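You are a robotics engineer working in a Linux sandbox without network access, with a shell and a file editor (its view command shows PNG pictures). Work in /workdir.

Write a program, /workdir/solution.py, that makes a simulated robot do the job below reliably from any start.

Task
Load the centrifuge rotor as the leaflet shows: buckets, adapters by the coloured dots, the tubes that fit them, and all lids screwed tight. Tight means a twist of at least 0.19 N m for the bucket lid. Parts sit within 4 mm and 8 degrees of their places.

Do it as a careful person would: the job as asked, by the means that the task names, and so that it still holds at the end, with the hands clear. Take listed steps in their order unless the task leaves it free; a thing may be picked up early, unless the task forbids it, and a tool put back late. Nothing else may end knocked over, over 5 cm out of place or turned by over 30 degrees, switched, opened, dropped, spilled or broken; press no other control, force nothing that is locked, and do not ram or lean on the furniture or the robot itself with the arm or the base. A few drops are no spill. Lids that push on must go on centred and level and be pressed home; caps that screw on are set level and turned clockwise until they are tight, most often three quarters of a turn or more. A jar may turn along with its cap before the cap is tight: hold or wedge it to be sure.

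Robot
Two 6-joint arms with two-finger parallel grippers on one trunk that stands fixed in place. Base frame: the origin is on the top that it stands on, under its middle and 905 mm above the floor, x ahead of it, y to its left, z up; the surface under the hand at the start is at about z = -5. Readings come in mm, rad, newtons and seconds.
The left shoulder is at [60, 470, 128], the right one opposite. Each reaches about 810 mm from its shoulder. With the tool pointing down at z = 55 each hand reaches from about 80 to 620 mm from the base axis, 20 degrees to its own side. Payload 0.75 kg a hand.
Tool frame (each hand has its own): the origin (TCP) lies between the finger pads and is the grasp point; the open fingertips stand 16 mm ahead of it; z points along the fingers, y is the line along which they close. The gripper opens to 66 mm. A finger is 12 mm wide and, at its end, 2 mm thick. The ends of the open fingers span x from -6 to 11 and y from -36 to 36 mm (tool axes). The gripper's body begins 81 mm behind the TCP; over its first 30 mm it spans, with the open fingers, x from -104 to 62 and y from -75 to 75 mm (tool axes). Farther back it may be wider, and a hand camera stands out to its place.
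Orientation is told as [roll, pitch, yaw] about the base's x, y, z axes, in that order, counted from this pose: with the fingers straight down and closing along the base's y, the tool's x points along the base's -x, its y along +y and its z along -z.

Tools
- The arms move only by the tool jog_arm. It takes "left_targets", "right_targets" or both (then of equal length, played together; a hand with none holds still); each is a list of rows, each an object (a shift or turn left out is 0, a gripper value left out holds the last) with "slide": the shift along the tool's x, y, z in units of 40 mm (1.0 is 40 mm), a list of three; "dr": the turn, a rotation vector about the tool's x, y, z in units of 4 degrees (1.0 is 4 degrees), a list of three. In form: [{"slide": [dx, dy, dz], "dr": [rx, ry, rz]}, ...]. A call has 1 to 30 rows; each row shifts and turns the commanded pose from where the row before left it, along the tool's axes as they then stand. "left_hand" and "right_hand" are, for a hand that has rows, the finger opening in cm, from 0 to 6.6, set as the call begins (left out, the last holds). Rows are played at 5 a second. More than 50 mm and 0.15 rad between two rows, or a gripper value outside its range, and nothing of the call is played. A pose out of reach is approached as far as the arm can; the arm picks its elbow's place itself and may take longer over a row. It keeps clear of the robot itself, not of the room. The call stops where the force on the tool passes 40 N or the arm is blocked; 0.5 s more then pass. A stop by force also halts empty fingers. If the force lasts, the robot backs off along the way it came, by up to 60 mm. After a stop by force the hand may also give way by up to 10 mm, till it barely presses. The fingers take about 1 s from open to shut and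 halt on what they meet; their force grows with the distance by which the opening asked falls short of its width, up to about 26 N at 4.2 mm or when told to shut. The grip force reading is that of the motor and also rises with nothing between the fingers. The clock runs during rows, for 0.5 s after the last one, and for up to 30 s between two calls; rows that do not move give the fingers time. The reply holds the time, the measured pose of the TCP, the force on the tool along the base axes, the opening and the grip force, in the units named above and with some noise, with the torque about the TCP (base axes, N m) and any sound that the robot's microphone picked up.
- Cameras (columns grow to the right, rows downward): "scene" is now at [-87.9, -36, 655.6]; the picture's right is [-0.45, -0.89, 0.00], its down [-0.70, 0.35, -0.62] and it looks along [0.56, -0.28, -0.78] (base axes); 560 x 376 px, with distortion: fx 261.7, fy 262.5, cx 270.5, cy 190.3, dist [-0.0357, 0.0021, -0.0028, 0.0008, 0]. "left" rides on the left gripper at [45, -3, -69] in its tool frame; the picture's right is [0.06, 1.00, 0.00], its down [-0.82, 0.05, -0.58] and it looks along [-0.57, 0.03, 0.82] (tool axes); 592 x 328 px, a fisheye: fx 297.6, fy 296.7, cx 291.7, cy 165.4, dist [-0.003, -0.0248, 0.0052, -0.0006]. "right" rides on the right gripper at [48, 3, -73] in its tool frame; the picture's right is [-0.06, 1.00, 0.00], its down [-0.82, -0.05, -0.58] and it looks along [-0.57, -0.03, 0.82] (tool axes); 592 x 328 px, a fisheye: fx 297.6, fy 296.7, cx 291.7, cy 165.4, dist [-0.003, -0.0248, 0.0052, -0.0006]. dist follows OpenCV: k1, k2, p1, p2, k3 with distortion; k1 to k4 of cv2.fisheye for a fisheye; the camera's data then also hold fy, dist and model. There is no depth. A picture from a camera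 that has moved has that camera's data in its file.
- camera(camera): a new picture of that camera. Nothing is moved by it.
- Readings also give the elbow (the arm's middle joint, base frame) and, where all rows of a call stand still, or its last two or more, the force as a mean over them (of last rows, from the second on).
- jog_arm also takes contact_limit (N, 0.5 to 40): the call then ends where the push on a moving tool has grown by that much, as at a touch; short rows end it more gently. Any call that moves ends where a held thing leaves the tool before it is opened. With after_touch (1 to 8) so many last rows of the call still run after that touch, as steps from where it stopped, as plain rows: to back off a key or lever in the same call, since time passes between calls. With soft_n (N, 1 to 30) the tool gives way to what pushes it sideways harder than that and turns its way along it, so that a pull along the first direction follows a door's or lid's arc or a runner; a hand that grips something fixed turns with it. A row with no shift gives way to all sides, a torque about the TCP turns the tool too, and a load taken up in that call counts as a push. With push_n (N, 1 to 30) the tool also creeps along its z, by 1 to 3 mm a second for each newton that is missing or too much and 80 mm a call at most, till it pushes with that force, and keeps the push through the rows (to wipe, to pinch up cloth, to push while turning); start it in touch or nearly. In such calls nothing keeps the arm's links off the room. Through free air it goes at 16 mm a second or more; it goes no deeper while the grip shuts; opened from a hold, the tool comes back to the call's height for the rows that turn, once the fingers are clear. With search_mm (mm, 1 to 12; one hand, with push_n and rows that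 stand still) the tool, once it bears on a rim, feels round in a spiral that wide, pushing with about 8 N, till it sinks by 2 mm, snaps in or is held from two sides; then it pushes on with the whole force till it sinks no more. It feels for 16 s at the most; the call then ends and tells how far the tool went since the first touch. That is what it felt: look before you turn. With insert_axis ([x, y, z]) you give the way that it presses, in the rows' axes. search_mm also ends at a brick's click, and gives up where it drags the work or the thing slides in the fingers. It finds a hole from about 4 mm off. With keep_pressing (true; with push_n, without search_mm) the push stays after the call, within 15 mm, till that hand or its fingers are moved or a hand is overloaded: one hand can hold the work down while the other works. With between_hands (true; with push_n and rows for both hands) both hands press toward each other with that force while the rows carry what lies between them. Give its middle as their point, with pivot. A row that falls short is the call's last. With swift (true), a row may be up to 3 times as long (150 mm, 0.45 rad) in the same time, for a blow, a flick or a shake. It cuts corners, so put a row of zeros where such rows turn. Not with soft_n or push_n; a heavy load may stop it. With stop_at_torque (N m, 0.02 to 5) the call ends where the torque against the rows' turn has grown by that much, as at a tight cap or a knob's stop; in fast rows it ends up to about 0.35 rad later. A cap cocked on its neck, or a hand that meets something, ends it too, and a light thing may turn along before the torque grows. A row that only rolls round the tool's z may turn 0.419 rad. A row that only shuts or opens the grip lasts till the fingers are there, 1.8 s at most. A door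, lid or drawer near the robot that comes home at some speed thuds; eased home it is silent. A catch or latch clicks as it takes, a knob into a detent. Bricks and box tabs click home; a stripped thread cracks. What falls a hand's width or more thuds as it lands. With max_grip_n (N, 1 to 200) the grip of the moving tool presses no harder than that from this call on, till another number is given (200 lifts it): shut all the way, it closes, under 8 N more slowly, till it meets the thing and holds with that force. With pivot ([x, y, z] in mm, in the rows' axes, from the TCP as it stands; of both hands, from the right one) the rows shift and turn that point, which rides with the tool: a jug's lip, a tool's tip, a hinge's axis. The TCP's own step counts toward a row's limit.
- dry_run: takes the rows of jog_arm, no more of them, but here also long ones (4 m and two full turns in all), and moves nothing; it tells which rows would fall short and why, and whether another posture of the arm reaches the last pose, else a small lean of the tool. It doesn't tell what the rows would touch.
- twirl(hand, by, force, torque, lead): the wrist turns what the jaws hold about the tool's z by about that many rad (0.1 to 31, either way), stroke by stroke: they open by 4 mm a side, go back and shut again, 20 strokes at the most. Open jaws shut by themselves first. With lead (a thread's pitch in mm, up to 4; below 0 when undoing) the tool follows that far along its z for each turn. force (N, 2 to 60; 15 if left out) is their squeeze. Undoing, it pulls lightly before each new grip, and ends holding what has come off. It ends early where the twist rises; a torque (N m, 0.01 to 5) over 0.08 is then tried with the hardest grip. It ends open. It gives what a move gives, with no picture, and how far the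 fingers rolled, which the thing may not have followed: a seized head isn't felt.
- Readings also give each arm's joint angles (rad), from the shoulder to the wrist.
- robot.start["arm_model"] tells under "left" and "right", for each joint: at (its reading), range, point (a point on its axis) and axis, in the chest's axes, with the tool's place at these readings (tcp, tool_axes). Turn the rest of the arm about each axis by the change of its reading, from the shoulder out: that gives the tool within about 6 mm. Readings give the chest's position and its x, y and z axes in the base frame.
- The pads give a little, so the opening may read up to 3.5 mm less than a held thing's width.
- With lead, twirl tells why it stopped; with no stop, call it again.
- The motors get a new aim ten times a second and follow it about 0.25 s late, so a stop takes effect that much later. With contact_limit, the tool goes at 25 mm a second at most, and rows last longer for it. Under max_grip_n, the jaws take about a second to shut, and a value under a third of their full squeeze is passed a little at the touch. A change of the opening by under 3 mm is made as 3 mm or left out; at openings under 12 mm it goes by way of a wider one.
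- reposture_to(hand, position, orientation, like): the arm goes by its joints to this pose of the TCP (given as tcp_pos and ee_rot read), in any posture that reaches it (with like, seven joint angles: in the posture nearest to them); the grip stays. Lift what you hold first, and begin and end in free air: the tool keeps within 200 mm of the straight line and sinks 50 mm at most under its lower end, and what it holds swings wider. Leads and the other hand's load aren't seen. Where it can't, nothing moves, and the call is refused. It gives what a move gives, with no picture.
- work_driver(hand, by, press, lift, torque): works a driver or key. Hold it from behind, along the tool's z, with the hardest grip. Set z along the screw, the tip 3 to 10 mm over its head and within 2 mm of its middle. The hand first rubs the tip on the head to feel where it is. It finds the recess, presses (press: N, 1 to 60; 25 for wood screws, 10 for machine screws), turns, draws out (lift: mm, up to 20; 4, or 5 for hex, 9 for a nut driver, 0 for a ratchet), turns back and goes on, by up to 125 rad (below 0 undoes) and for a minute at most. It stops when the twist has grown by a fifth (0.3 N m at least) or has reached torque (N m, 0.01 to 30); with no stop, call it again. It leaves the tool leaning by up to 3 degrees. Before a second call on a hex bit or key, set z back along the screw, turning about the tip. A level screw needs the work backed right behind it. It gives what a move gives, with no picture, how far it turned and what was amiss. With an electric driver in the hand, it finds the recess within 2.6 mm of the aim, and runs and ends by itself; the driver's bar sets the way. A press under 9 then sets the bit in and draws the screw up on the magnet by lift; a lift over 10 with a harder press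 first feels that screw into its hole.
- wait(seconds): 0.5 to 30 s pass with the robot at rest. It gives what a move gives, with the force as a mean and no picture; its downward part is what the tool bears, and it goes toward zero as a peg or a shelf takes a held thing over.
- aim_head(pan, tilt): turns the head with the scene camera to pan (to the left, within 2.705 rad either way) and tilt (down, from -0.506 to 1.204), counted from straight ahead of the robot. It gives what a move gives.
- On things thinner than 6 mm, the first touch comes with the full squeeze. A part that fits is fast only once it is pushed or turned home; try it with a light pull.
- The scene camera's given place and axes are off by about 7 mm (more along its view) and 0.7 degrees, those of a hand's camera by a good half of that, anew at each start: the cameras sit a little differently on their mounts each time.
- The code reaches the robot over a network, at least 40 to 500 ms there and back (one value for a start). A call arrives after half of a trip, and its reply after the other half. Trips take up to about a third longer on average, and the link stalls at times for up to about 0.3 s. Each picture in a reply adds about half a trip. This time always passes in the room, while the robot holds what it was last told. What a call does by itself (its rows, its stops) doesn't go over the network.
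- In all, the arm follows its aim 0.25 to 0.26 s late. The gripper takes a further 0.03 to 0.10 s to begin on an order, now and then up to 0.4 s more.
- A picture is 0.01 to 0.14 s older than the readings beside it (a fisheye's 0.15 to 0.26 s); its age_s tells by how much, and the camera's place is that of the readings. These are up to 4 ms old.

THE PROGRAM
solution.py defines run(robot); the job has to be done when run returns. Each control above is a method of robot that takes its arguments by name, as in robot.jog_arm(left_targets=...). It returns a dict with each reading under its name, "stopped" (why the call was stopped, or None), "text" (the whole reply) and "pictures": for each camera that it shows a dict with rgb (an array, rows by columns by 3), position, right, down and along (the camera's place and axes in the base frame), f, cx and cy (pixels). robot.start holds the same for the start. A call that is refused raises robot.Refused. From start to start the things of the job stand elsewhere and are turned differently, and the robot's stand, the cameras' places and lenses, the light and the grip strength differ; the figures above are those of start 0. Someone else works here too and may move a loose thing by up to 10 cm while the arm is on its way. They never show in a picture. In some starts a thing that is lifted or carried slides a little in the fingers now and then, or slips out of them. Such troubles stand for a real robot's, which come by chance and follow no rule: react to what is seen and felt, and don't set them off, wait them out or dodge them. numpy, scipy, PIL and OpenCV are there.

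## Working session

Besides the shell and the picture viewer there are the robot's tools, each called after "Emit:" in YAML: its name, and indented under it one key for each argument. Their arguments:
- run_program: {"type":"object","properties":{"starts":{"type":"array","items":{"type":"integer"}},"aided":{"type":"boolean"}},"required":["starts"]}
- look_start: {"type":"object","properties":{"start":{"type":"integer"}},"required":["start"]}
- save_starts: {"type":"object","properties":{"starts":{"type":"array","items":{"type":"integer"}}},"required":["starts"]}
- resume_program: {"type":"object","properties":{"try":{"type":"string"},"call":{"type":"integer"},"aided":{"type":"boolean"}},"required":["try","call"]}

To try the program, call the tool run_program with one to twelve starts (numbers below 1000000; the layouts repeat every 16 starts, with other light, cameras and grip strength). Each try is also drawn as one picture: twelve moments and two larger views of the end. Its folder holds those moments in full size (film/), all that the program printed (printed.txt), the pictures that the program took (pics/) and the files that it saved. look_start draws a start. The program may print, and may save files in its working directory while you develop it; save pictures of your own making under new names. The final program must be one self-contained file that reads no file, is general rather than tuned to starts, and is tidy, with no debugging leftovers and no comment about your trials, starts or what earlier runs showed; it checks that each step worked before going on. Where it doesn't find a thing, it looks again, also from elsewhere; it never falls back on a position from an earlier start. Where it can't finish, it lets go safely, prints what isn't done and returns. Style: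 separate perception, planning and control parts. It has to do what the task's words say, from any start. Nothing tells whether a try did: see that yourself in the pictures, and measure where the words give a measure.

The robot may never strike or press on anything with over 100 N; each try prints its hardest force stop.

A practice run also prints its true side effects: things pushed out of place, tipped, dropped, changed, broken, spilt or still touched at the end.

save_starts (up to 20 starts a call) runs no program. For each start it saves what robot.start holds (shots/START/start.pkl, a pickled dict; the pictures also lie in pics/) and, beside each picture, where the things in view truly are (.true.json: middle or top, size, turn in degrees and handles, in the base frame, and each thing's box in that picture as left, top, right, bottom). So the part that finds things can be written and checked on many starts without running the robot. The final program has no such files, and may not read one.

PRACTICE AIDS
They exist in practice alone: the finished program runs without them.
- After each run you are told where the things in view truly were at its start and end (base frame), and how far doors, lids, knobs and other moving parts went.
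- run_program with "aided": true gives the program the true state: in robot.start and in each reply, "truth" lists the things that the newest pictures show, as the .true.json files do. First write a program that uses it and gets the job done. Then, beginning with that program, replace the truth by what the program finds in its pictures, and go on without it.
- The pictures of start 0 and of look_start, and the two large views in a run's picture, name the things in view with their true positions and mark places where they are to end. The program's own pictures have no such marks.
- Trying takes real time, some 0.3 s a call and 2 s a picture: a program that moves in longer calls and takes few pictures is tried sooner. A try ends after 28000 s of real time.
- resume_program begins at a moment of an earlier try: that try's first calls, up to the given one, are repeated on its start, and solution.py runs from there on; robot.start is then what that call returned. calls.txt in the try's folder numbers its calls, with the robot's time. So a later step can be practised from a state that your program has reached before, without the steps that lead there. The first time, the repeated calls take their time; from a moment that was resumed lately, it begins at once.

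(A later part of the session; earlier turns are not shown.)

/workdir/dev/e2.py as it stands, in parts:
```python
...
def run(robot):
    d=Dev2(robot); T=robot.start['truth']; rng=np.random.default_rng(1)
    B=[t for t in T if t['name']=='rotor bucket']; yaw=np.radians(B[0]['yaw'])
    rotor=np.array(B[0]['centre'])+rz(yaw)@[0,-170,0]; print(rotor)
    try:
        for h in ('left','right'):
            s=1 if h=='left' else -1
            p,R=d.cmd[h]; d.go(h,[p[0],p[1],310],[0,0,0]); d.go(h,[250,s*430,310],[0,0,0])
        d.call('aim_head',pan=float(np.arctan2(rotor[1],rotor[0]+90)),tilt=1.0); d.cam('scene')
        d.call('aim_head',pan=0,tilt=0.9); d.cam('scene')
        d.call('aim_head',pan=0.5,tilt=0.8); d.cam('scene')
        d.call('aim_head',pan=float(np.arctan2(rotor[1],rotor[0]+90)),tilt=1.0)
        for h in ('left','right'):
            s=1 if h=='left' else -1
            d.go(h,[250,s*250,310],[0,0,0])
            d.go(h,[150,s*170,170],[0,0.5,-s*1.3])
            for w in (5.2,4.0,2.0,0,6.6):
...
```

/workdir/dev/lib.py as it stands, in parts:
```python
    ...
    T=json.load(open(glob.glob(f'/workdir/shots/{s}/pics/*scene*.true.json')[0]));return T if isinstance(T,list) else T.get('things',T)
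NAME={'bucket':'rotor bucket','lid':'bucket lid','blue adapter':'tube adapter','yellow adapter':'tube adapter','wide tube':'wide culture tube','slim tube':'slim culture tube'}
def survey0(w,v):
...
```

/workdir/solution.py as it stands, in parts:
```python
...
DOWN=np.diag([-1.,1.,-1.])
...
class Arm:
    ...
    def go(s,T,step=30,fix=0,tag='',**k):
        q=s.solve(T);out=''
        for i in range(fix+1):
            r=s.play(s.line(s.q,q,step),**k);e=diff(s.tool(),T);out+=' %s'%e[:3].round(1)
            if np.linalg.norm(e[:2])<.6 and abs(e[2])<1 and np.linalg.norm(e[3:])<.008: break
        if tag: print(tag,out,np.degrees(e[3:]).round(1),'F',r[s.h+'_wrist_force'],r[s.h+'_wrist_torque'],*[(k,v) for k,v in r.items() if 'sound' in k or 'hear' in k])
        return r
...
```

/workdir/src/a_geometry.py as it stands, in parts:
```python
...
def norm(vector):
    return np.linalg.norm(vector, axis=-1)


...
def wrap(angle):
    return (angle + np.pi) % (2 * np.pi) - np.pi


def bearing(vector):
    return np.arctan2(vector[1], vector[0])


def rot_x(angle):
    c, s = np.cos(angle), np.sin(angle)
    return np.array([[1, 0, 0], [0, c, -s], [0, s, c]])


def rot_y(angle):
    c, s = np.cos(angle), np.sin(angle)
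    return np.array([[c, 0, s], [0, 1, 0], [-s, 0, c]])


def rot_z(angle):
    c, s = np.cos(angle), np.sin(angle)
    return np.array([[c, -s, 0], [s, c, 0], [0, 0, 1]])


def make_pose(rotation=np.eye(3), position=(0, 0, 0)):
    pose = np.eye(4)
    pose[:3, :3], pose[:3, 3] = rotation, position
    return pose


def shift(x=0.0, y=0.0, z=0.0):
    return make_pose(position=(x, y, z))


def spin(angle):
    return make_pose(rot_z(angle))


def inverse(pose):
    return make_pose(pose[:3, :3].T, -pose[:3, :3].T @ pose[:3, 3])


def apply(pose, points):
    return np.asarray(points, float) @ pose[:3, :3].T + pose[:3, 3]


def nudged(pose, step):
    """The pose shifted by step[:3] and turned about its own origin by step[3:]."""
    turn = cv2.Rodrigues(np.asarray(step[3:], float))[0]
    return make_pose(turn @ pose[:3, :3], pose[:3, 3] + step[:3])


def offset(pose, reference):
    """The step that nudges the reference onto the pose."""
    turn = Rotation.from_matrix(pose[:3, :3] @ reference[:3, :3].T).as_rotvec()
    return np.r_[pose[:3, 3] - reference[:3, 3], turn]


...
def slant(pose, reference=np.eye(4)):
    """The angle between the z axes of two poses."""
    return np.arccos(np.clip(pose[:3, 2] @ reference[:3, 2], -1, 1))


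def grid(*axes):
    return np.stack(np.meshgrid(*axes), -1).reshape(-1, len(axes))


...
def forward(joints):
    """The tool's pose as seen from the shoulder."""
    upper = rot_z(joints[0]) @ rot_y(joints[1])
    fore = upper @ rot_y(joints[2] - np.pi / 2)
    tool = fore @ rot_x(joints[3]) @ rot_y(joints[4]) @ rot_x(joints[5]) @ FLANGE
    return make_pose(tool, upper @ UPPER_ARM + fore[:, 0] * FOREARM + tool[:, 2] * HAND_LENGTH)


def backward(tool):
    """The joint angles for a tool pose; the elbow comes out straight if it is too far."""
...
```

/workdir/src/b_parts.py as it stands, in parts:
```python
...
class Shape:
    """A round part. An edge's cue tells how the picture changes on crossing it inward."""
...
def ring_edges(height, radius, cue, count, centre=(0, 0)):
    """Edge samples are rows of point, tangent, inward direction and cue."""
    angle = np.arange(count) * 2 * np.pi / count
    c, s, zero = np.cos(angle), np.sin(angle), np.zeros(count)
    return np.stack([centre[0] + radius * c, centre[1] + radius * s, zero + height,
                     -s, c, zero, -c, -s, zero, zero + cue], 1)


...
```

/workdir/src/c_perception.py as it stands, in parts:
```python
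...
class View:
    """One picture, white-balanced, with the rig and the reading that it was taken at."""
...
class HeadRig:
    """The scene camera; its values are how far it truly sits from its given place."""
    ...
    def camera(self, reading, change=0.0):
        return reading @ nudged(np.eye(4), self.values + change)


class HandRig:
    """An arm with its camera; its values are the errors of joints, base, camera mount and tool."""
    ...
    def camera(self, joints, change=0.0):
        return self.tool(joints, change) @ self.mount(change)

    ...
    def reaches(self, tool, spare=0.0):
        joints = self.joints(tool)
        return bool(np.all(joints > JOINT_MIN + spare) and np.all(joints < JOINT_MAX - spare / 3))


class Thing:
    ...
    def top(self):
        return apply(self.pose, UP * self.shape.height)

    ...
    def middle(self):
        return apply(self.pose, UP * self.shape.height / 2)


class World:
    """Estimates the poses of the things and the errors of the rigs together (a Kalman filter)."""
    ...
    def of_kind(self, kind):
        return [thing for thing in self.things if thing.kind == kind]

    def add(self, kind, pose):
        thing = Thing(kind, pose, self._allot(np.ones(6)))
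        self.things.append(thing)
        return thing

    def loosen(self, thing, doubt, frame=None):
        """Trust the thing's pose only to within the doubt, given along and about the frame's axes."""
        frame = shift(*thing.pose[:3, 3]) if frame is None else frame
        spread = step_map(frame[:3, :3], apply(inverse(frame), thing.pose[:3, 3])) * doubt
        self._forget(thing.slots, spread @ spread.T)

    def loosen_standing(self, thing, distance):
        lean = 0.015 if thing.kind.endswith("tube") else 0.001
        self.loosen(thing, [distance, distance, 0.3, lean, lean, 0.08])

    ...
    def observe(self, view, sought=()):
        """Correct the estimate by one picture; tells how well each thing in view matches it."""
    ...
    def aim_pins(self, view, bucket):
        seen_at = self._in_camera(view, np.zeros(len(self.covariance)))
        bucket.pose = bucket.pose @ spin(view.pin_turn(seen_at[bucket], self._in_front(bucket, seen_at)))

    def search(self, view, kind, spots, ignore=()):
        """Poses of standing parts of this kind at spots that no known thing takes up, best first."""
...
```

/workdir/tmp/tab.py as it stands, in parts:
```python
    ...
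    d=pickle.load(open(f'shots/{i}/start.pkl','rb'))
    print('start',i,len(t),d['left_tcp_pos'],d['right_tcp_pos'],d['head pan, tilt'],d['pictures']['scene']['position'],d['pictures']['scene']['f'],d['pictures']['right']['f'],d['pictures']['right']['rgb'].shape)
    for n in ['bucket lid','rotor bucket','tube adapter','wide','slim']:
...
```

View /workdir/tmp/a.png

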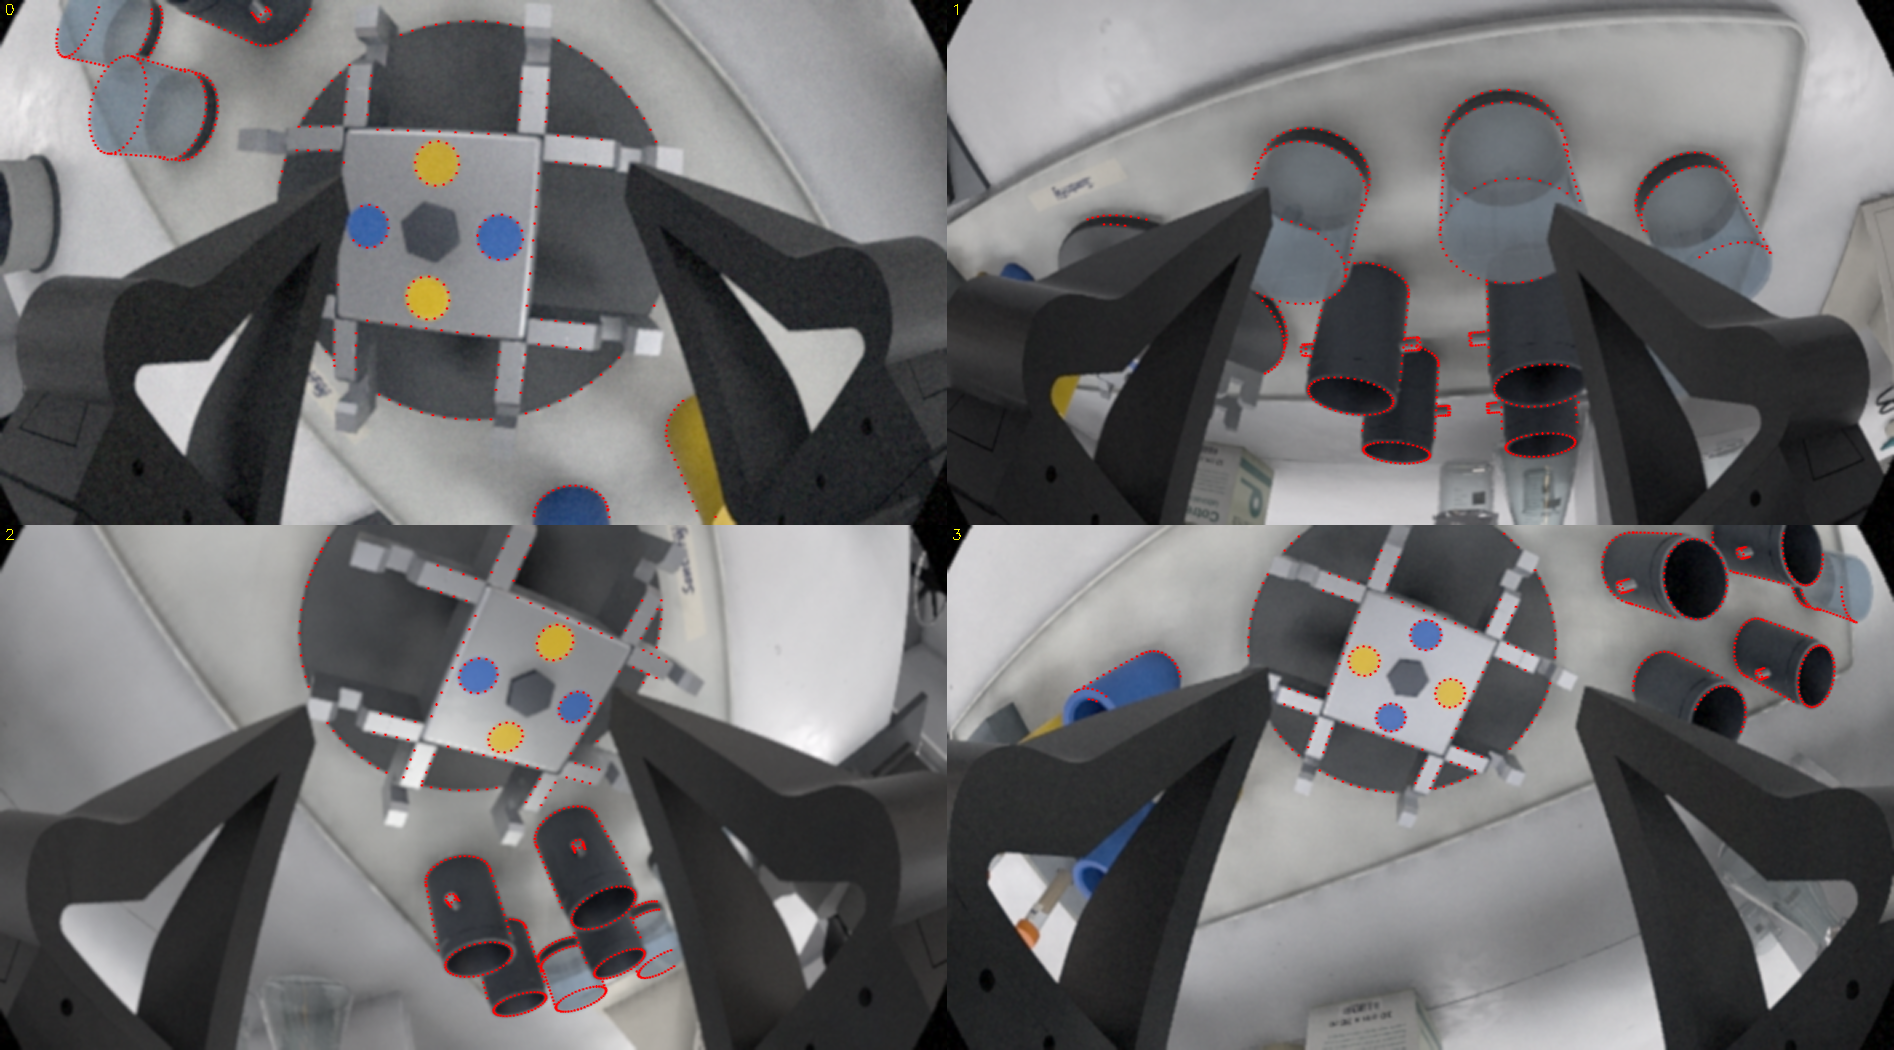

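```bash
cd /workdir/src && cat > d_planning.py <<'E'
# ======================================================================================
# Planning
# ======================================================================================


@dataclass(frozen=True)
class Handling:
    """How a kind of part is gripped and put into the rotor."""
    depth: float        # of the finger pads below its top
    width: float        # of the grip that holds it
    opening: float      # of the fingers round it
    seat: float         # of its foot above the foot of what carries it
    mouth: float        # above its seat, where it begins to enter


HANDLING = {
    "bucket": Handling(9, 51.5, 66, 12, 56),
    "blue adapter": Handling(5, 42.5, 62, 4, 74),
    "yellow adapter": Handling(5, 42.5, 62, 4, 74),
    "wide tube": Handling(5, 32.7, 54, 6, 84),
    "slim tube": Handling(5, 20.7, 44, 6, 84),
    "lid": Handling(11, 55.5, 66, 73.5, 4.5),
}
LOADS = (("bucket", "blue adapter", "wide tube", "lid"), ("bucket", "yellow adapter", "slim tube", "lid"))
TILTS = np.radians([0, 5, 10, 15, 20, 25, 30, 35, 40, 45, -10, -20, -30, -40, -45])
HEADINGS = np.radians(np.arange(0, 360, 15))
HOVER = 55.0
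SPARE = 0.15


class Slot:
    """One of the rotor's four places, with the parts that it is to get and those that it has."""

    def __init__(self, rotor, quarter):
        self.rotor, self.quarter = rotor, quarter
        self.kinds = LOADS[quarter % 2]
        self.parts = []
        self.tight = False

    @property
    def frame(self):
        return self.rotor.pose @ spin(self.quarter * np.pi / 2) @ shift(SLOT_PLACE)

    def seat(self, kind):
        level = self.kinds.index(kind)
        below = self.frame if level == 0 else self.parts[level == 2].pose
        return below @ shift(z=HANDLING[kind].seat)


@dataclass
class Move:
    """Carry a part into a slot or, to take it up afresh, to a free spot on the tray."""
    cost: float
    side: str
    part: Thing
    tilt: float
    take: float         # the hand's heading about the part's axis where it is taken
    put: float          # and about the axis of its place
    slot: Slot = None
    spot: np.ndarray = None

    @property
    def place(self):
        return self.slot.seat(self.part.kind) if self.slot else self.spot


def grasp(kind, heading, tilt, deeper=0.0):
    """The tool's pose in the frame of the part that it grips."""
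    height = SHAPES[kind].height - HANDLING[kind].depth - deeper
    pads = shift(0 if kind == "lid" else -2, 0, -9)
    return make_pose(rot_z(heading) @ rot_y(-tilt) @ DOWN, UP * height) @ pads


def hand_points(opening):
    """Points on the outside of the hand, in the tool's frame."""
    fingers = [grid(xs, (opening / 2 + out) * np.array([-1, 1]), [z]) for xs, out, z in
               (((-3, 9), 2, 16), ((-9, 13), 10, -2), ((-16, 20), 22, -20), ((-24, 24), 45, -35))]
    return np.vstack(fingers + [grid((25, 65), (-20, 20), [-58]),
                                grid(np.linspace(-104, 62, 5), np.linspace(-75, 75, 5), [-81]),
                                grid((-110, 62), (-75, 75), [-140])])


def part_points(part):
    """Points on the outside of a part, in its frame."""
    rings = [(z, radius) for bottom, top, radius in part.shape.barrels for z in (bottom, top)]
    rings += [(PIN_HEIGHT - PIN_RADIUS, PIN_END)] * (part.kind == "bucket")
    return np.vstack([ring_edges(z, radius, ANY, 10)[:, :3] for z, radius in rings])


def stance_of(rig, tool):
    """The wrist's position, the hand's swing from the arm's own direction, its pitch and its lean."""
    wrist = apply(tool, -UP * HAND_LENGTH)
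    heading, pitch, lean = Rotation.from_matrix(tool[:3, :3] @ DOWN).as_euler("ZYX")
    return np.r_[wrist, wrap(heading - bearing(wrist - rig.shoulder)), pitch, lean]


def tool_at(rig, stance):
    heading = stance[3] + bearing(stance[:3] - rig.shoulder)
    rotation = rot_z(heading) @ rot_y(stance[4]) @ rot_x(stance[5]) @ DOWN
    return make_pose(rotation, stance[:3]) @ shift(z=HAND_LENGTH)


def between(rig, start, goal, step):
    """Evenly spaced tool poses that lead from the start to the goal."""
    a, b = stance_of(rig, start), stance_of(rig, goal)
    count = int(max(norm(goal[:3, 3] - start[:3, 3]) / step, norm(b[3:] - a[3:]) / 0.12)) + 1
    return [tool_at(rig, stance) for stance in np.linspace(a, b, count + 1)[1:]]


class Planner:
    """Chooses arms, grasps and routes from what the world's estimate holds."""

    def __init__(self, world, rigs):
        self.world, self.rigs = world, rigs
        self.fixtures = [(0, 0, 60, 900)] + [(*rig.shoulder[:2], 85, 170) for rig in rigs.values()]
        self.tray = None
        self.spots = np.zeros((0, 2))

    def map_tray(self):
        """Take the tray's direction, its free area and the rack from where the parts stand."""
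        places = np.array([thing.middle[:2] for thing in self.world.things], np.float32)
        across = np.linalg.svd(places - places.mean(0))[2][1]
        self.tray = shift(*self.world.of_kind("rotor")[0].middle[:2]) @ spin(bearing(across * np.sign(across[0])))
        hull = cv2.convexHull(places)
        spots = grid(*(np.arange(low, high, 15.0) for low, high in zip(places.min(0), places.max(0))))
        self.spots = np.array([spot for spot in spots if cv2.pointPolygonTest(hull, spot.tolist(), True) > -8])
        self.fixtures += [(*thing.middle[:2], 42, RACK_TOP) for thing in self.world.things
                          if thing.kind.endswith("tube")]

    def obstacles(self, ignore=()):
        """Upright cylinders (x, y, radius, top) that cover all that stands about."""
        discs = list(self.fixtures)
        for thing in self.world.things:
            if thing in ignore:
                continue
            radius = max(barrel[2] for barrel in thing.shape.barrels)
            for x, y, z in np.linspace(thing.pose[:3, 3], thing.top, 4 if slant(thing.pose) > 0.2 else 2):
                discs.append((x, y, radius, z + radius * np.sin(slant(thing.pose))))
            if thing.kind == "bucket":
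                discs.append((*thing.middle[:2], PIN_END, thing.middle[2] + 11))
            if thing.kind == "rotor":
                discs.append((*thing.middle[:2], np.hypot(FORK_END, FORK_OUTER), HUB_TOP))
        return np.array(discs)

    def sink(self, tool, points, discs, margin):
        """How far the tool must rise to lift the points, given in its frame, over all near them."""
        points = apply(tool, points)
        near = norm(points[:, None, :2] - discs[:, :2]) < discs[:, 2] + margin
        heights = (near * discs[:, 3]).max(1)
        if self.tray is not None:
            ahead, left, _ = apply(inverse(self.tray), points).T
            # A shelf runs along the tray's far side, and the leaflet stands at its left end.
            heights = np.maximum(heights, np.where(ahead > 215, 900, np.where(left > 480, 240, 0)))
        return np.max(heights - points[:, 2])

    def route(self, side, start, goal, points, ignore=()):
        """Tool poses that carry the points over all in between, or None if out of reach."""
        rig, discs = self.rigs[side], self.obstacles(ignore)
        line = [start] + between(rig, start, goal, 22)
        own = np.array([tool[2, 3] for tool in line])
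        need = own + [max(self.sink(tool, points, discs, 12) + 14, 0) for tool in line]
        need = np.maximum(need, np.maximum(np.r_[need[1:], 0], np.r_[0, need[:-1]]))
        arch = np.minimum(np.maximum.accumulate(need), np.maximum.accumulate(need[::-1])[::-1])
        raised = [shift(z=lift) @ tool for lift, tool in zip(arch - own, line)]
        if not all(rig.reaches(tool, -0.03) for tool in raised):
            return None
        return between(rig, start, raised[0], 18) + raised[1:] + between(rig, raised[-1], goal, 12)

    def resting_pose(self, side, outward, height):
        """The hand drawn in, with the arm turned outward by this angle."""
        rig = self.rigs[side]
        wrist = rig.shoulder + rot_z(outward * np.sign(rig.shoulder[1])) @ [240, 0, 0]
        return tool_at(rig, np.r_[wrist[:2], height + HAND_LENGTH, 0, 0, 0])

    def viewpoint(self, side, targets, swing, tilt=0.0, lean=0.0):
        """A free tool pose, held so, whose camera looks at the first of the targets that allows one."""
        rig, discs = self.rigs[side], self.obstacles()
        for target in targets:
            heading = bearing(target - rig.shoulder) + swing
            for distance in (120, 160, 200):
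                tool = (make_pose(rot_z(heading) @ rot_y(-tilt) @ rot_x(lean) @ DOWN, target)
                        @ shift(0.3 * distance, 0, -distance))
                if rig.reaches(tool, 0.35) and self.sink(tool, hand_points(FULL_OPENING), discs, 30) < -35:
                    return tool
        return None

    def _heading_costs(self, side, kind, place, tilt, lift, discs, liked_swing=0.0):
        """For each heading, the cost of gripping a part at this place; infinite where it can't be."""
        rig, costs = self.rigs[side], np.full(len(HEADINGS), np.inf)
        points = hand_points(HANDLING[kind].opening)
        if norm(place[:2, 3] - rig.shoulder[:2]) < 800:
            for index, heading in enumerate(HEADINGS):
                tool = place @ grasp(kind, heading, tilt)
                poses = (shift(z=lift) @ tool, tool, tool @ shift(z=-HOVER))
                if (tool[2, 2] < -0.6 and abs(tool[2, 1]) < 0.2 and all(rig.reaches(p, SPARE) for p in poses)
                        and self.sink(tool, points, discs, 4) < -2):
                    costs[index] = (0.02 * abs(stance_of(rig, tool)[3] - liked_swing)
                                    + 0.2 * (self.sink(tool, points, discs, 15) > -2))
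        return costs

    def _direct(self, side, part, start, slot=None, spot=None):
        """The cheapest way for one arm to carry the part from the start pose, or None."""
        kind = part.kind
        place = slot.seat(kind) if slot else spot
        around_start = self.obstacles([part])
        around_place = self.obstacles([part] + (slot.parts if slot else []))
        tops = [thing.top[2] for thing in self.world.things if thing.seated]
        lift = max(tops + [HUB_TOP]) + 18 - place[2, 3] if slot else 60
        screwed = kind == "lid" and slot is not None
        for tilt in TILTS:
            take = self._heading_costs(side, kind, start, tilt, 60, around_start)
            if np.isinf(take).all():
                continue
            put = self._heading_costs(side, kind, place, tilt, lift, around_place, 1.5 * screwed)
            costs = take[:, None] + put
            if kind == "bucket":
                costs += 0.3 * np.abs(np.cos(2 * HEADINGS))[:, None]    # the camera sees a pin best aslant
                if slot:
                    costs[np.abs(np.sin(HEADINGS[:, None] - HEADINGS)) > 0.01] = np.inf
            for i, j in zip(*np.unravel_index(np.argsort(costs, None)[:3], costs.shape)):
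                if np.isinf(costs[i, j]):
                    break
                held = grasp(kind, HEADINGS[i], tilt)
                points = np.vstack([hand_points(HANDLING[kind].width), apply(inverse(held), part_points(part))])
                above = shift(z=lift) @ place @ grasp(kind, HEADINGS[j], tilt)
                route = self.route(side, start @ held, above, points, [part])
                if route and all(self.rigs[side].reaches(tool, SPARE / 2) for tool in route):
                    awkward = (tilt / (0.25 if screwed else 0.6)) ** 2
                    return Move(costs[i, j] + awkward, side, part, tilt, HEADINGS[i], HEADINGS[j], slot, spot)
        return None

    def _relays(self, part, slot):
        """First legs of ways that set the part down on the tray nearer to the slot."""
        discs = self.obstacles([part])
        room = (norm(self.spots[:, None] - discs[:, :2]) - discs[:, 2]).min(1)
        spots = self.spots[room > part.shape.radius + 18]
        reach = {side: np.maximum(norm(spots - rig.shoulder[:2]), 450) for side, rig in self.rigs.items()}
        for first in self.rigs if len(spots) else ():
            for second in self.rigs:
                best = np.argmin(np.maximum(reach[first], reach[second] + 30) + 0.05 * norm(spots - part.middle[:2]))
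                spot = shift(*spots[best])
                last = self._direct(second, part, spot, slot)
                move = last and self._direct(first, part, part.pose, spot=spot)
                if move:
                    move.cost += last.cost + 0.8
                    yield move

    def best_move(self, slot, side_costs):
        """The best next move toward the slot's next part, or None."""
        kind = slot.kinds[len(slot.parts)]
        parts = [part for part in self.world.of_kind(kind) if not part.seated]
        moves = [move for part in parts for side in self.rigs
                 if (move := self._direct(side, part, part.pose, slot))]
        if not kind.endswith("tube") and all(move.cost > 0.8 for move in moves):
            moves += [move for part in parts for move in self._relays(part, slot)]
        return min(moves, key=lambda move: move.cost + side_costs[move.side], default=None)

    def turning_room(self, side, lid, tool, held):
        """How far the tool, which has the pose held in the lid's frame, can turn the lid clockwise."""
        rig, discs = self.rigs[side], self.obstacles([lid])
        roll = rig.joints(tool)[5]
        for angle in np.arange(0.1, 6.3, 0.1):
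            turned = tool @ inverse(held) @ spin(-angle) @ held
            before, roll = roll, rig.joints(turned)[5]
            if roll < before or not rig.reaches(turned) or self.sink(turned, hand_points(FULL_OPENING), discs, 3) > 0:
                break
        return angle - 0.1

    def stroke(self, side, lid):
        """The grasp from which the seated lid can be turned farthest, or None."""
        rig, discs = self.rigs[side], self.obstacles([lid])
        for deeper, tilt in ((0, 0), (14, 0), (14, 0.06), (10, 0.12), (5, 0.2), (0, 0.3)):
            grasps = [grasp("lid", heading, tilt, deeper) for heading in HEADINGS]
            grasps = [held for held in grasps if rig.reaches(lid.pose @ held, 0.04)
                      and self.sink(lid.pose @ held, hand_points(FULL_OPENING), discs, 3) < 0]
            rooms = [self.turning_room(side, lid, lid.pose @ held, held) for held in grasps]
            if max(rooms, default=0) > 1.2:
                return grasps[np.argmax(rooms)]
        return None


E
cat > e_control.py <<'E'
# ======================================================================================
# Control
# ======================================================================================


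class Setback(Exception):
    """A step did not work out; it may be tried again."""


class Unfinished(Exception):
    """The job cannot be carried on."""


def given_pose(picture):
    u, _, v = np.linalg.svd(np.array([picture["right"], picture["down"], picture["along"]]).T)
    return make_pose(u @ v, picture["position"])


class Link:
    """Calls the robot and keeps its newest readings."""

    def __init__(self, robot):
        self.robot = robot
        self.readings = dict(robot.start)

    def call(self, name, **arguments):
        try:
            reply = getattr(self.robot, name)(**arguments)
        except self.robot.Refused as refusal:
            raise Setback(f"{name} was refused: {refusal}") from refusal
        self.readings.update(reply)
        return reply

    def picture(self, camera):
        return self.call("camera", camera=camera)["pictures"][camera]


class Arm:
    """Moves one arm through true tool poses, leading each joint by what its friction holds it back."""
    FRICTION_LAG = np.array([3.3, 16.5, 9.5, 3.5, 5.3, 4.2]) * 1e-3

    def __init__(self, link, side):
        self.link, self.side = link, side
        mount = inverse(self._read_tool()) @ given_pose(link.picture(side))
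        self.rig = HandRig(SHOULDERS[side], mount)
        self.lag = np.zeros(6)
        self.load = None
        self.calibrated = False

    def reading(self, name):
        return np.array(self.link.readings[f"{self.side}_{name}"], float)

    def _read_tool(self):
        rotation = Rotation.from_euler("xyz", self.reading("ee_rot")).as_matrix() @ DOWN
        return make_pose(rotation, self.reading("tcp_pos"))

    @property
    def joints(self):
        return backward(shift(*-self.rig.shoulder) @ self._read_tool())

    @property
    def tool(self):
        return self.rig.tool(self.joints)

    @property
    def opening(self):
        return float(self.reading("grip_width"))

    def view(self):
        return View(self.link.picture(self.side), self.rig, self.joints, self.opening)

    def _jog(self, rows, **options):
        """Play the rows; tells why the robot stopped early, if it did."""
        for first in range(0, len(rows), 30):
            before = self.tool
            reply = self.link.call("jog_arm", **{f"{self.side}_targets": rows[first:first + 30]}, **options)
            if self.load:
                self.load.pose = self.tool @ inverse(before) @ self.load.pose
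            if reply["stopped"]:
                return reply["stopped"]
        return None

    @staticmethod
    def _rows(start, end):
        """Rows that take the commanded joint angles from the start to the end."""
        step = offset(inverse(forward(start)) @ forward(end), np.eye(4))
        if norm(step[:3]) > 45 or norm(step[3:]) > 0.145:
            return Arm._rows(start, (start + end) / 2) + Arm._rows((start + end) / 2, end)
        return [{"slide": (step[:3] / 40).tolist(), "dr": (np.degrees(step[3:]) / 4).tolist()}]

    def attempt(self, poses, touching=False, **options):
        """Follow the poses; tells why the robot stopped early, if it did."""
        start = aim = self.joints
        lag, commands = self.lag, [start + self.lag]
        for joints in map(self.rig.joints, poses):
            moving = np.abs(joints - aim) > 7e-4
            lag = np.where(moving, np.sign(joints - aim) * self.FRICTION_LAG, lag)
            aim = np.where(moving, joints, aim)
            commands.append(aim + lag)
        rows = [row for pair in zip(commands, commands[1:]) for row in self._rows(*pair)]
        stopped = self._jog(rows + [{}, {}], **options)
        self.lag = np.zeros(6) if stopped else commands[-1] - self.joints
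        if not (touching or stopped):
            self.lag = np.clip(self.lag, -self.FRICTION_LAG, self.FRICTION_LAG)
            self.lag = np.where(np.abs(self.joints - start) > 2e-3, (self.lag + lag) / 2, self.lag)
        return stopped

    def follow(self, poses, **options):
        stopped = self.attempt(poses, **options)
        if stopped:
            raise Setback(f"the {self.side} arm stopped: {stopped}")

    def straight(self, goal, step=5.0, **options):
        """Go straight to the goal; gives the step by which the tool misses it."""
        if not self.rig.reaches(goal, -0.1):
            raise Setback(f"the {self.side} arm does not reach that far")
        self.follow(between(self.rig, self.tool, goal, step), **options)
        return offset(self.tool, goal)

    def grip(self, opening):
        self._jog([{}], **{f"{self.side}_hand": opening / 10})

    def hold(self, part):
        self.load, part.held = part, True

    def release(self, opening):
        if self.load:
            self.load.held, self.load = False, None
        self.grip(opening)


E
cat > f_job.py <<'E'
# ======================================================================================
# The job
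# ======================================================================================

CALIBRATION_STANCES = ((0, 0, 0), (0.5, 0.4, 0.2), (1.5, -0.2, -0.2), (2.5, 0.1, 0.1), (1.2, 0.25, 0.3),
                       (0, -0.35, 0), (-1.2, 0.25, -0.3), (-2.5, 0.1, -0.1), (-1.5, -0.2, 0.2), (-0.4, 0.5, -0.2))
THREAD_PITCH = 3.0
TIGHT_TORQUE = 0.33


class Loader:
    """Does the steps of the leaflet in their order and checks each."""

    def __init__(self, robot):
        self.link = Link(robot)
        self.arms = {side: Arm(self.link, side) for side in SHOULDERS}
        self.head = HeadRig()
        rigs = {side: arm.rig for side, arm in self.arms.items()}
        self.world = World([self.head, *rigs.values()])
        self.planner = Planner(self.world, rigs)
        self.active = None
        self.slots = []

    # ---- getting about

    def travel(self, arm, goal, **options):
        points = hand_points(arm.opening if arm.load else FULL_OPENING)
        if arm.load:
            points = np.vstack([points, apply(inverse(arm.tool) @ arm.load.pose, part_points(arm.load))])
        route = self.planner.route(arm.side, arm.tool, goal, points, [arm.load])
        if not route:
            via = self.planner.resting_pose(arm.side, -0.6, 270)
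            legs = [self.planner.route(arm.side, *ends, points, [arm.load]) for ends in ((arm.tool, via), (via, goal))]
            if not all(legs):
                raise Setback(f"there is no free way for the {arm.side} arm")
            route = legs[0] + legs[1]
        arm.follow(route, **options)

    def park(self, arm):
        self.travel(arm, self.planner.resting_pose(arm.side, -0.3, 295))
        self.travel(arm, self.planner.resting_pose(arm.side, 0.7, 295))

    def activate(self, side):
        """Make this the arm that works, with the other out of its way."""
        arm = self.arms.get(side)
        if self.active and self.active is not arm:
            self.park(self.active)
        self.active = arm
        return arm

    # ---- looking

    def head_view(self, pan, tilt):
        self.link.call("aim_head", pan=float(pan), tilt=float(tilt))
        picture = self.link.picture("scene")
        return View(picture, self.head, given_pose(picture))

    def survey(self):
        """Find the rotor and all parts with the scene camera."""
        pan, _ = self.link.readings["head pan, tilt"]
        for turn, tilt in ((0, 1.0), (-0.35, 0.9), (0.35, 0.9), (0, 0.75)):
            view = self.head_view(pan + turn, tilt)
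            for kind, count in WANTED.items():
                rotors, missing = self.world.of_kind("rotor"), count - len(self.world.of_kind(kind))
                if kind == "rotor":
                    spots = grid(np.arange(150, 520, 8), np.arange(-520, 520, 8))
                elif rotors:
                    spots = rotors[0].middle[:2] + grid(np.arange(-220, 220, 4), np.arange(-460, 460, 4))
                else:
                    break
                for pose in self.world.search(view, kind, spots)[:missing] if missing else ():
                    self.world.loosen_standing(self.world.add(kind, pose), 20)
            self.world.observe(view)
            if len(self.world.things) == sum(WANTED.values()):
                break
        else:
            missing = [kind for kind, count in WANTED.items() if len(self.world.of_kind(kind)) < count]
            raise Unfinished("not found: " + ", ".join(missing))
        for bucket in self.world.of_kind("bucket"):
            self.world.aim_pins(view, bucket)
        for thing in self.world.things[1:]:
            self.world.widen(thing, [4, 4, 0, 0, 0, 0.15])
        self.planner.map_tray()
        self.slots = [Slot(self.world.things[0], quarter) for quarter in range(4)]

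    def calibrate(self, arm):
        """Look at the things from many sides to learn where the arm and its camera truly are."""
        rotor, *parts = self.world.things
        parts.sort(key=lambda part: (part.kind == "lid", abs(norm(part.middle - arm.rig.shoulder) - 380)))
        targets = [rotor.middle + UP * 50] + [part.middle for part in parts]
        good = 0
        self.travel(arm, self.planner.resting_pose(arm.side, -0.3, 295))
        for stance in CALIBRATION_STANCES:
            tool = self.planner.viewpoint(arm.side, targets, *stance)
            if tool is not None:
                self.travel(arm, tool)
                good += max(self.world.observe(arm.view()).values(), default=0) > 0.7
        if good < 5:
            raise Setback(f"the {arm.side} camera does not see the things where they should be")
        arm.calibrated = True

    def locate(self, arm, part, doubt):
        """Look closely at a part that is about to be taken."""
        view, before = arm.view(), part.pose
        self.world.loosen_standing(part, doubt)
        match = self.world.observe(view, [part]).get(part, 0)
        if part.kind == "bucket" and match > 0.4:
            self.world.aim_pins(view, part)
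            self.world.loosen_standing(part, 1)
            match = self.world.observe(view).get(part, 0)
        if match < 0.5:
            part.pose = before
            raise Setback(f"the {part.kind} is not where it was")

    def inspect_load(self, arm):
        """See how the part sits in the fingers."""
        part = arm.load
        if abs(arm.opening - HANDLING[part.kind].width) > 5:
            raise Setback(f"the {part.kind} is not in the fingers")
        self.world.loosen(part, [1.2, 0.5, 2, 0.015, 0.05, 0.03], arm.tool @ shift(2, 0, 12))
        if self.world.observe(arm.view(), [part]).get(part, 0) < World.MATCH:
            raise Setback(f"the {part.kind} is not seen in the fingers")

    def inspect_slot(self, arm, slot):
        """See how the parts in a slot sit; tells how well the uppermost matches the picture."""
        for part in slot.parts:
            pins = make_pose(slot.frame[:3, :3], apply(slot.parts[0].pose, UP * PIN_HEIGHT))
            sideways = 0.004 if part.kind == "bucket" else 0.015
            self.world.loosen(part, [0.8, 1, 0.5, sideways, 0.02, 0.01], pins)
        return self.world.observe(arm.view(), slot.parts[-1:]).get(slot.parts[-1], 0)

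    # ---- handling

    def take(self, arm, move):
        part, handling = move.part, HANDLING[move.part.kind]
        held = grasp(part.kind, move.take, move.tilt)
        planned = part.pose
        self.travel(arm, part.pose @ held @ shift(z=-HOVER), **{f"{arm.side}_hand": handling.opening / 10})
        self.locate(arm, part, 7)
        moved = offset(part.pose, planned)
        if norm(moved[:3]) > 20 or abs(moved[5]) > 0.35:
            return False
        for _ in range(3):
            arm.straight(part.pose @ held @ shift(z=-handling.depth - 15), 7)
            self.locate(arm, part, 2)
            miss = arm.straight(part.pose @ held, contact_limit=20)
            if norm(miss[:2]) < 1.5 and abs(miss[2]) < 2:
                break
            arm.straight(part.pose @ held @ shift(z=-HOVER + 10), 10)
        else:
            raise Setback(f"the fingers do not get round the {part.kind}")
        arm.grip(0)
        if abs(arm.opening - handling.width) > 4:
            arm.release(handling.opening)
            raise Setback(f"the fingers missed the {part.kind}")
        arm.hold(part)
        arm.straight(shift(z=50 if part.kind.endswith("tube") else 25) @ arm.tool, 7)
        self.inspect_load(arm)
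        return True

    def tool_for(self, arm, move, height):
        """The tool's pose that has its load at this height above the move's place."""
        held = inverse(arm.load.pose) @ arm.tool
        heading = move.take if arm.load.kind == "bucket" else bearing(held[:, 1]) - np.pi / 2
        return move.place @ shift(z=height) @ spin(move.put - heading) @ held

    def lower(self, arm, move, height, touching=True):
        """Lower the load to this height above its place; gives the height that it got to."""
        arm.straight(self.tool_for(arm, move, height), touching=touching, contact_limit=20)
        return (inverse(move.place) @ arm.load.pose)[2, 3]

    def line_up(self, arm, move, high, low, tolerance):
        """Come down from the one height to the other till the load hangs right above its place."""
        for _ in range(4):
            self.lower(arm, move, (high + low) / 2, touching=False)
            self.inspect_load(arm)
            self.lower(arm, move, low, touching=False)
            if norm((inverse(move.place) @ arm.load.pose)[:2, 3]) < tolerance:
                return
            tolerance *= 1.3
            arm.straight(self.tool_for(arm, move, high), 7)
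        raise Setback(f"the {arm.load.kind} does not come over its place")

    def let_go(self, arm, part):
        arm.release(HANDLING[part.kind].opening)
        arm.straight(arm.tool @ shift(z=-40), 8)

    def set_down(self, arm, move):
        self.travel(arm, self.tool_for(arm, move, 25))
        self.inspect_load(arm)
        self.lower(arm, move, 8, touching=False)
        self.lower(arm, move, -1)
        move.part.pose = make_pose(rot_z(bearing(move.part.pose[:, 0])), (*move.part.middle[:2], 0))
        self.let_go(arm, move.part)
        self.locate(arm, move.part, 3)

    def insert(self, arm, move):
        part, slot, mouth = move.part, move.slot, HANDLING[move.part.kind].mouth
        self.travel(arm, self.tool_for(arm, move, mouth + 22))
        for _ in range(3):
            self.line_up(arm, move, mouth + 22, mouth + 3, 1.0)
            if all(self.lower(arm, move, height) < max(height, 0) + 2.5
                   for height in (mouth - 5, mouth - 15, mouth / 2 - 8, 8, -1.5)):
                break
            arm.straight(self.tool_for(arm, move, mouth + 22), 7)
        else:
            raise Setback(f"the {part.kind} does not go in")
        part.pose = nudged(part.pose, np.r_[0, 0, move.place[2, 3] - part.pose[2, 3], 0, 0, 0])
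        self.let_go(arm, part)
        part.seated = True
        slot.parts.append(part)
        if self.inspect_slot(arm, slot) < 0.5:
            raise Setback(f"the {part.kind} is not seen in its place")

    def put_lid(self, arm, move):
        lid, slot = move.part, move.slot
        self.travel(arm, self.tool_for(arm, move, 68))
        self.inspect_load(arm)
        self.lower(arm, move, 35, touching=False)
        self.line_up(arm, move, 28, 7, 0.7)
        self.lower(arm, move, -1)
        self.lower(arm, move, -3)
        lid.seated = True
        slot.parts.append(lid)
        self.tighten(arm, slot, grasp("lid", 0, move.tilt))

    def turn(self, arm, held, angle, step, **options):
        axis = arm.tool @ inverse(held)
        angles = np.linspace(0, angle, int(abs(angle) / step) + 2)[1:]
        poses = [axis @ shift(z=-THREAD_PITCH * a / (2 * np.pi)) @ spin(-a) @ held for a in angles]
        return arm.attempt(poses, touching=True, **options)

    def tighten(self, arm, slot, held):
        lid = slot.parts[-1]
        for _ in range(12):
            room = self.planner.turning_room(arm.side, lid, arm.tool, held)
            while room > 0.05:
                torque = arm.reading("wrist_torque")[2]
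                if torque > TIGHT_TORQUE:
                    slot.tight = True
                    break
                if torque > 0.16:
                    self.turn(arm, held, 0.06, 0.04)
                else:
                    self.turn(arm, held, min(room, 1.8), 0.07, stop_at_torque=0.2)
                room = self.planner.turning_room(arm.side, lid, arm.tool, held)
            self.let_go(arm, lid)
            self.inspect_slot(arm, slot)
            if slot.tight:
                return
            held = self.planner.stroke(arm.side, lid)
            self.travel(arm, lid.pose @ held @ shift(z=-35))
            arm.straight(lid.pose @ held @ shift(z=-20))
            arm.straight(lid.pose @ held, contact_limit=20)
            arm.grip(0)
            arm.hold(lid)
        raise Setback("the lid does not get tight")

    # ---- the order of work

    def next_move(self):
        """The next move of the leaflet's present step; the hardest slot is served first."""
        level = min(len(slot.parts) for slot in self.slots)
        side_costs = {side: 0.2 * (arm is not self.active) + 0.6 * (not arm.calibrated)
                      for side, arm in self.arms.items()}
        moves = [self.planner.best_move(slot, side_costs) for slot in self.slots if len(slot.parts) == level]
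        if not any(moves):
            raise Unfinished("no part for the next step can be brought to the rotor")
        return max(filter(None, moves), key=lambda move: move.cost)

    def advance(self):
        move = self.next_move()
        arm = self.activate(move.side)
        if not arm.calibrated:
            self.calibrate(arm)
        elif self.take(arm, move):
            if not move.slot:
                self.set_down(arm, move)
            elif move.part.kind == "lid":
                self.put_lid(arm, move)
            else:
                self.insert(arm, move)

    def prepare(self):
        for arm in self.arms.values():
            self.park(arm)
        self.survey()

    def load(self):
        while not all(slot.tight for slot in self.slots):
            self.advance()
        self.activate(None)


def run(robot):
    loader = Loader(robot)
    try:
        loader.prepare()
        loader.load()
    except (Setback, Unfinished) as trouble:
        print("Not done:", trouble)
E
python3 - <<'E'
p='/workdir/src/c_perception.py';s=open(p).read()
s=s.replace('''    def loosen_standing(''','''    def widen(self, thing, doubt):
        self.covariance[thing.slots, thing.slots] += np.square(doubt)

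    def loosen_standing(''')
open(p,'w').write(s)
E
cat > ../dev/harness.py <<'E'


# ---------------- development harness (not part of the final program)
import pickle as _pk, sys as _sys, types as _ty, time as _tm, base64 as _b64, zlib as _zl, os as _os, functools as _ft, traceback as _tb
np.set_printoptions(precision=1,suppress=True,linewidth=220)
_m=_ty.ModuleType('sol');_sys.modules['sol']=_m
for _k,_v in list(globals().items()):
    if isinstance(_v,type) and _v.__module__==Shape.__module__ and _k!='Shape': _v.__module__='sol';setattr(_m,_k,_v)
Shape.__module__='sol';_m.Shape=Shape
_NAME={'bucket':'rotor bucket','lid':'bucket lid','blue adapter':'tube adapter','yellow adapter':'tube adapter','wide tube':'wide culture tube','slim tube':'slim culture tube'}
class _D: calls=0;depth=0;L=None;nv=0;truth={};log=[];t0=_tm.time()
def _p(*a): print('%4d'%_D.calls,'  '*_D.depth,*a)
def _true(t):
    T=[x for x in _D.L.link.readings.get('truth',[]) if x['name']==_NAME.get(t.kind)]
    if not T: return ''
    x=min(T,key=lambda x:norm(t.middle-x['centre']))
    return 'est-true %s tilt %.1f/%s yaw %.0f'%(t.middle-x['centre'],np.degrees(slant(t.pose)),x['tilt'],(np.degrees(bearing(t.pose[:,0]))-x['yaw']+90)%180-90 if t.kind=='bucket' else x['yaw'])
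_call=Link.call
def _c(self,name,**k):
    r=_call(self,name,**k);_D.calls+=1
    _D.log.append((_D.calls,name,k,{a:b for a,b in r.items() if a!='pictures'}))
    if r.get('stopped'): _p('STOPPED',r['stopped'])
    for l in r['text'].split('\n'):
        if 'sound' in l or 'heard' in l: _p('SOUND',l)
    return r
Link.call=_c
Link.__getstate__=lambda s:dict(readings={k:v for k,v in s.readings.items() if k!='pictures'})
_vi=View.__init__
def _v(self,picture,rig,reading,opening=None): _vi(self,picture,rig,reading,opening);self.args=(picture,rig,reading,opening)
View.__init__=_v
_ob=World.observe
def _o(self,view,sought=()):
    _D.nv+=1;_os.makedirs('obs',exist_ok=True);_pk.dump((self,view.args,list(sought),_D.L.link.readings.get('truth')),open('obs/%03d.pkl'%_D.nv,'wb'))
    b={t:t.pose for t in sought};m=_ob(self,view,sought)
    _p('obs %d'%_D.nv,' '.join('%s%s %.2f'%(t.kind[:2],'*'*(t in sought),x) for t,x in m.items()),'sag',view.rig.values[18:21])
    for t in sought: d=offset(t.pose,b[t]);_p('   ',t.kind,'moved',d[:3],np.degrees(d[3:]),'at',t.pose[:3,3],_true(t))
    return m
World.observe=_o
_at=Arm.attempt
def _a(self,poses,**k):
    r=_at(self,poses,**k);e=offset(self.tool,poses[-1]);_D.log.append((_D.calls,'ctl',self.side,[self.rig.joints(p) for p in poses],self.joints,self.lag))
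    _p('go',self.side[0],len(poses),self.tool[:3,3],'err',e[:3],np.degrees(e[3:]),'q6 %.0f'%np.degrees(self.joints[5]),'F',self.reading('wrist_force'),'Tz %.2f w %.1f'%(self.reading('wrist_torque')[2],self.opening),*(('foot %.1f'%self.load.pose[2,3],_true(self.load)) if self.load else ()));return r
Arm.attempt=_a
def _trace(name):
    f=getattr(Loader,name)
    def g(self,*a,**k):
        _D.L=self;mv=[x for x in a if isinstance(x,Move)]
        if name=='advance':
            _os.makedirs('state',exist_ok=True);_pk.dump((self,_D.calls),open('state/%04d.pkl'%_D.calls,'wb'))
        _p('>',name,*(['%s %s tilt %.0f cost %.2f slot %s'%(m.side,m.part.kind,np.degrees(m.tilt),m.cost,m.slot.quarter if m.slot else m.spot[:2,3]) for m in mv] if name=='take' else []),*(['t=%.0f wall %.0f'%(self.link.readings['time'],_tm.time()-_D.t0)] if name=='advance' else []));_D.depth+=1
        try:
            r=f(self,*a,**k)
            if name=='inspect_slot':
                for t in a[1].parts: _p('slot',t.kind,(inverse(a[1].frame)@t.pose)[:3,3],_true(t))
            return r
        except (Setback,Unfinished) as e:
            if not hasattr(e,'told'): e.told=1;_p('SETBACK',e)
            raise
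        finally: _D.depth-=1
    setattr(Loader,name,g)
for _n in 'prepare survey calibrate advance take insert set_down put_lid tighten line_up inspect_slot recover find_again final_check'.split():
    if hasattr(Loader,_n): _trace(_n)
_run=run
def run(robot):
    if _STATE:
        def init(self,robot):
            L,_D.calls=_pk.loads(_zl.decompress(_b64.b64decode(_STATE)));self.__dict__.update(L.__dict__);self.link.robot=robot;_D.L=self
        Loader.__init__=init;Loader.prepare=lambda s:None
    try: _run(robot)
    except Exception: print(_tb.format_exc())
    finally: _pk.dump(_D.log,open('log.pkl','wb'));print('calls',_D.calls,'wall',round(_tm.time()-_D.t0))
E
cat > ../mk.py <<'E'
"""mk.py final | dev [state.pkl] [extra.py]"""
import sys,glob,base64,zlib
src=''.join(open(f).read() for f in sorted(glob.glob('/workdir/src/[a-z]_*.py')))
if sys.argv[1]=='dev':
    st=[a for a in sys.argv[2:] if a.endswith('.pkl')]
    src+='\n_STATE=%r\n'%(base64.b64encode(zlib.compress(open(st[0],'rb').read())) if st else None)+open('/workdir/dev/harness.py').read()+''.join(open(a).read() for a in sys.argv[2:] if a.endswith('.py'))
compile(src,'solution.py','exec');open('/workdir/solution.py','w').write(src);print(len(src.split('\n')),'lines')
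E
cd ..; python3 --version; python3 mk.py dev
```

```text
Python 3.13.15
1533 lines
```

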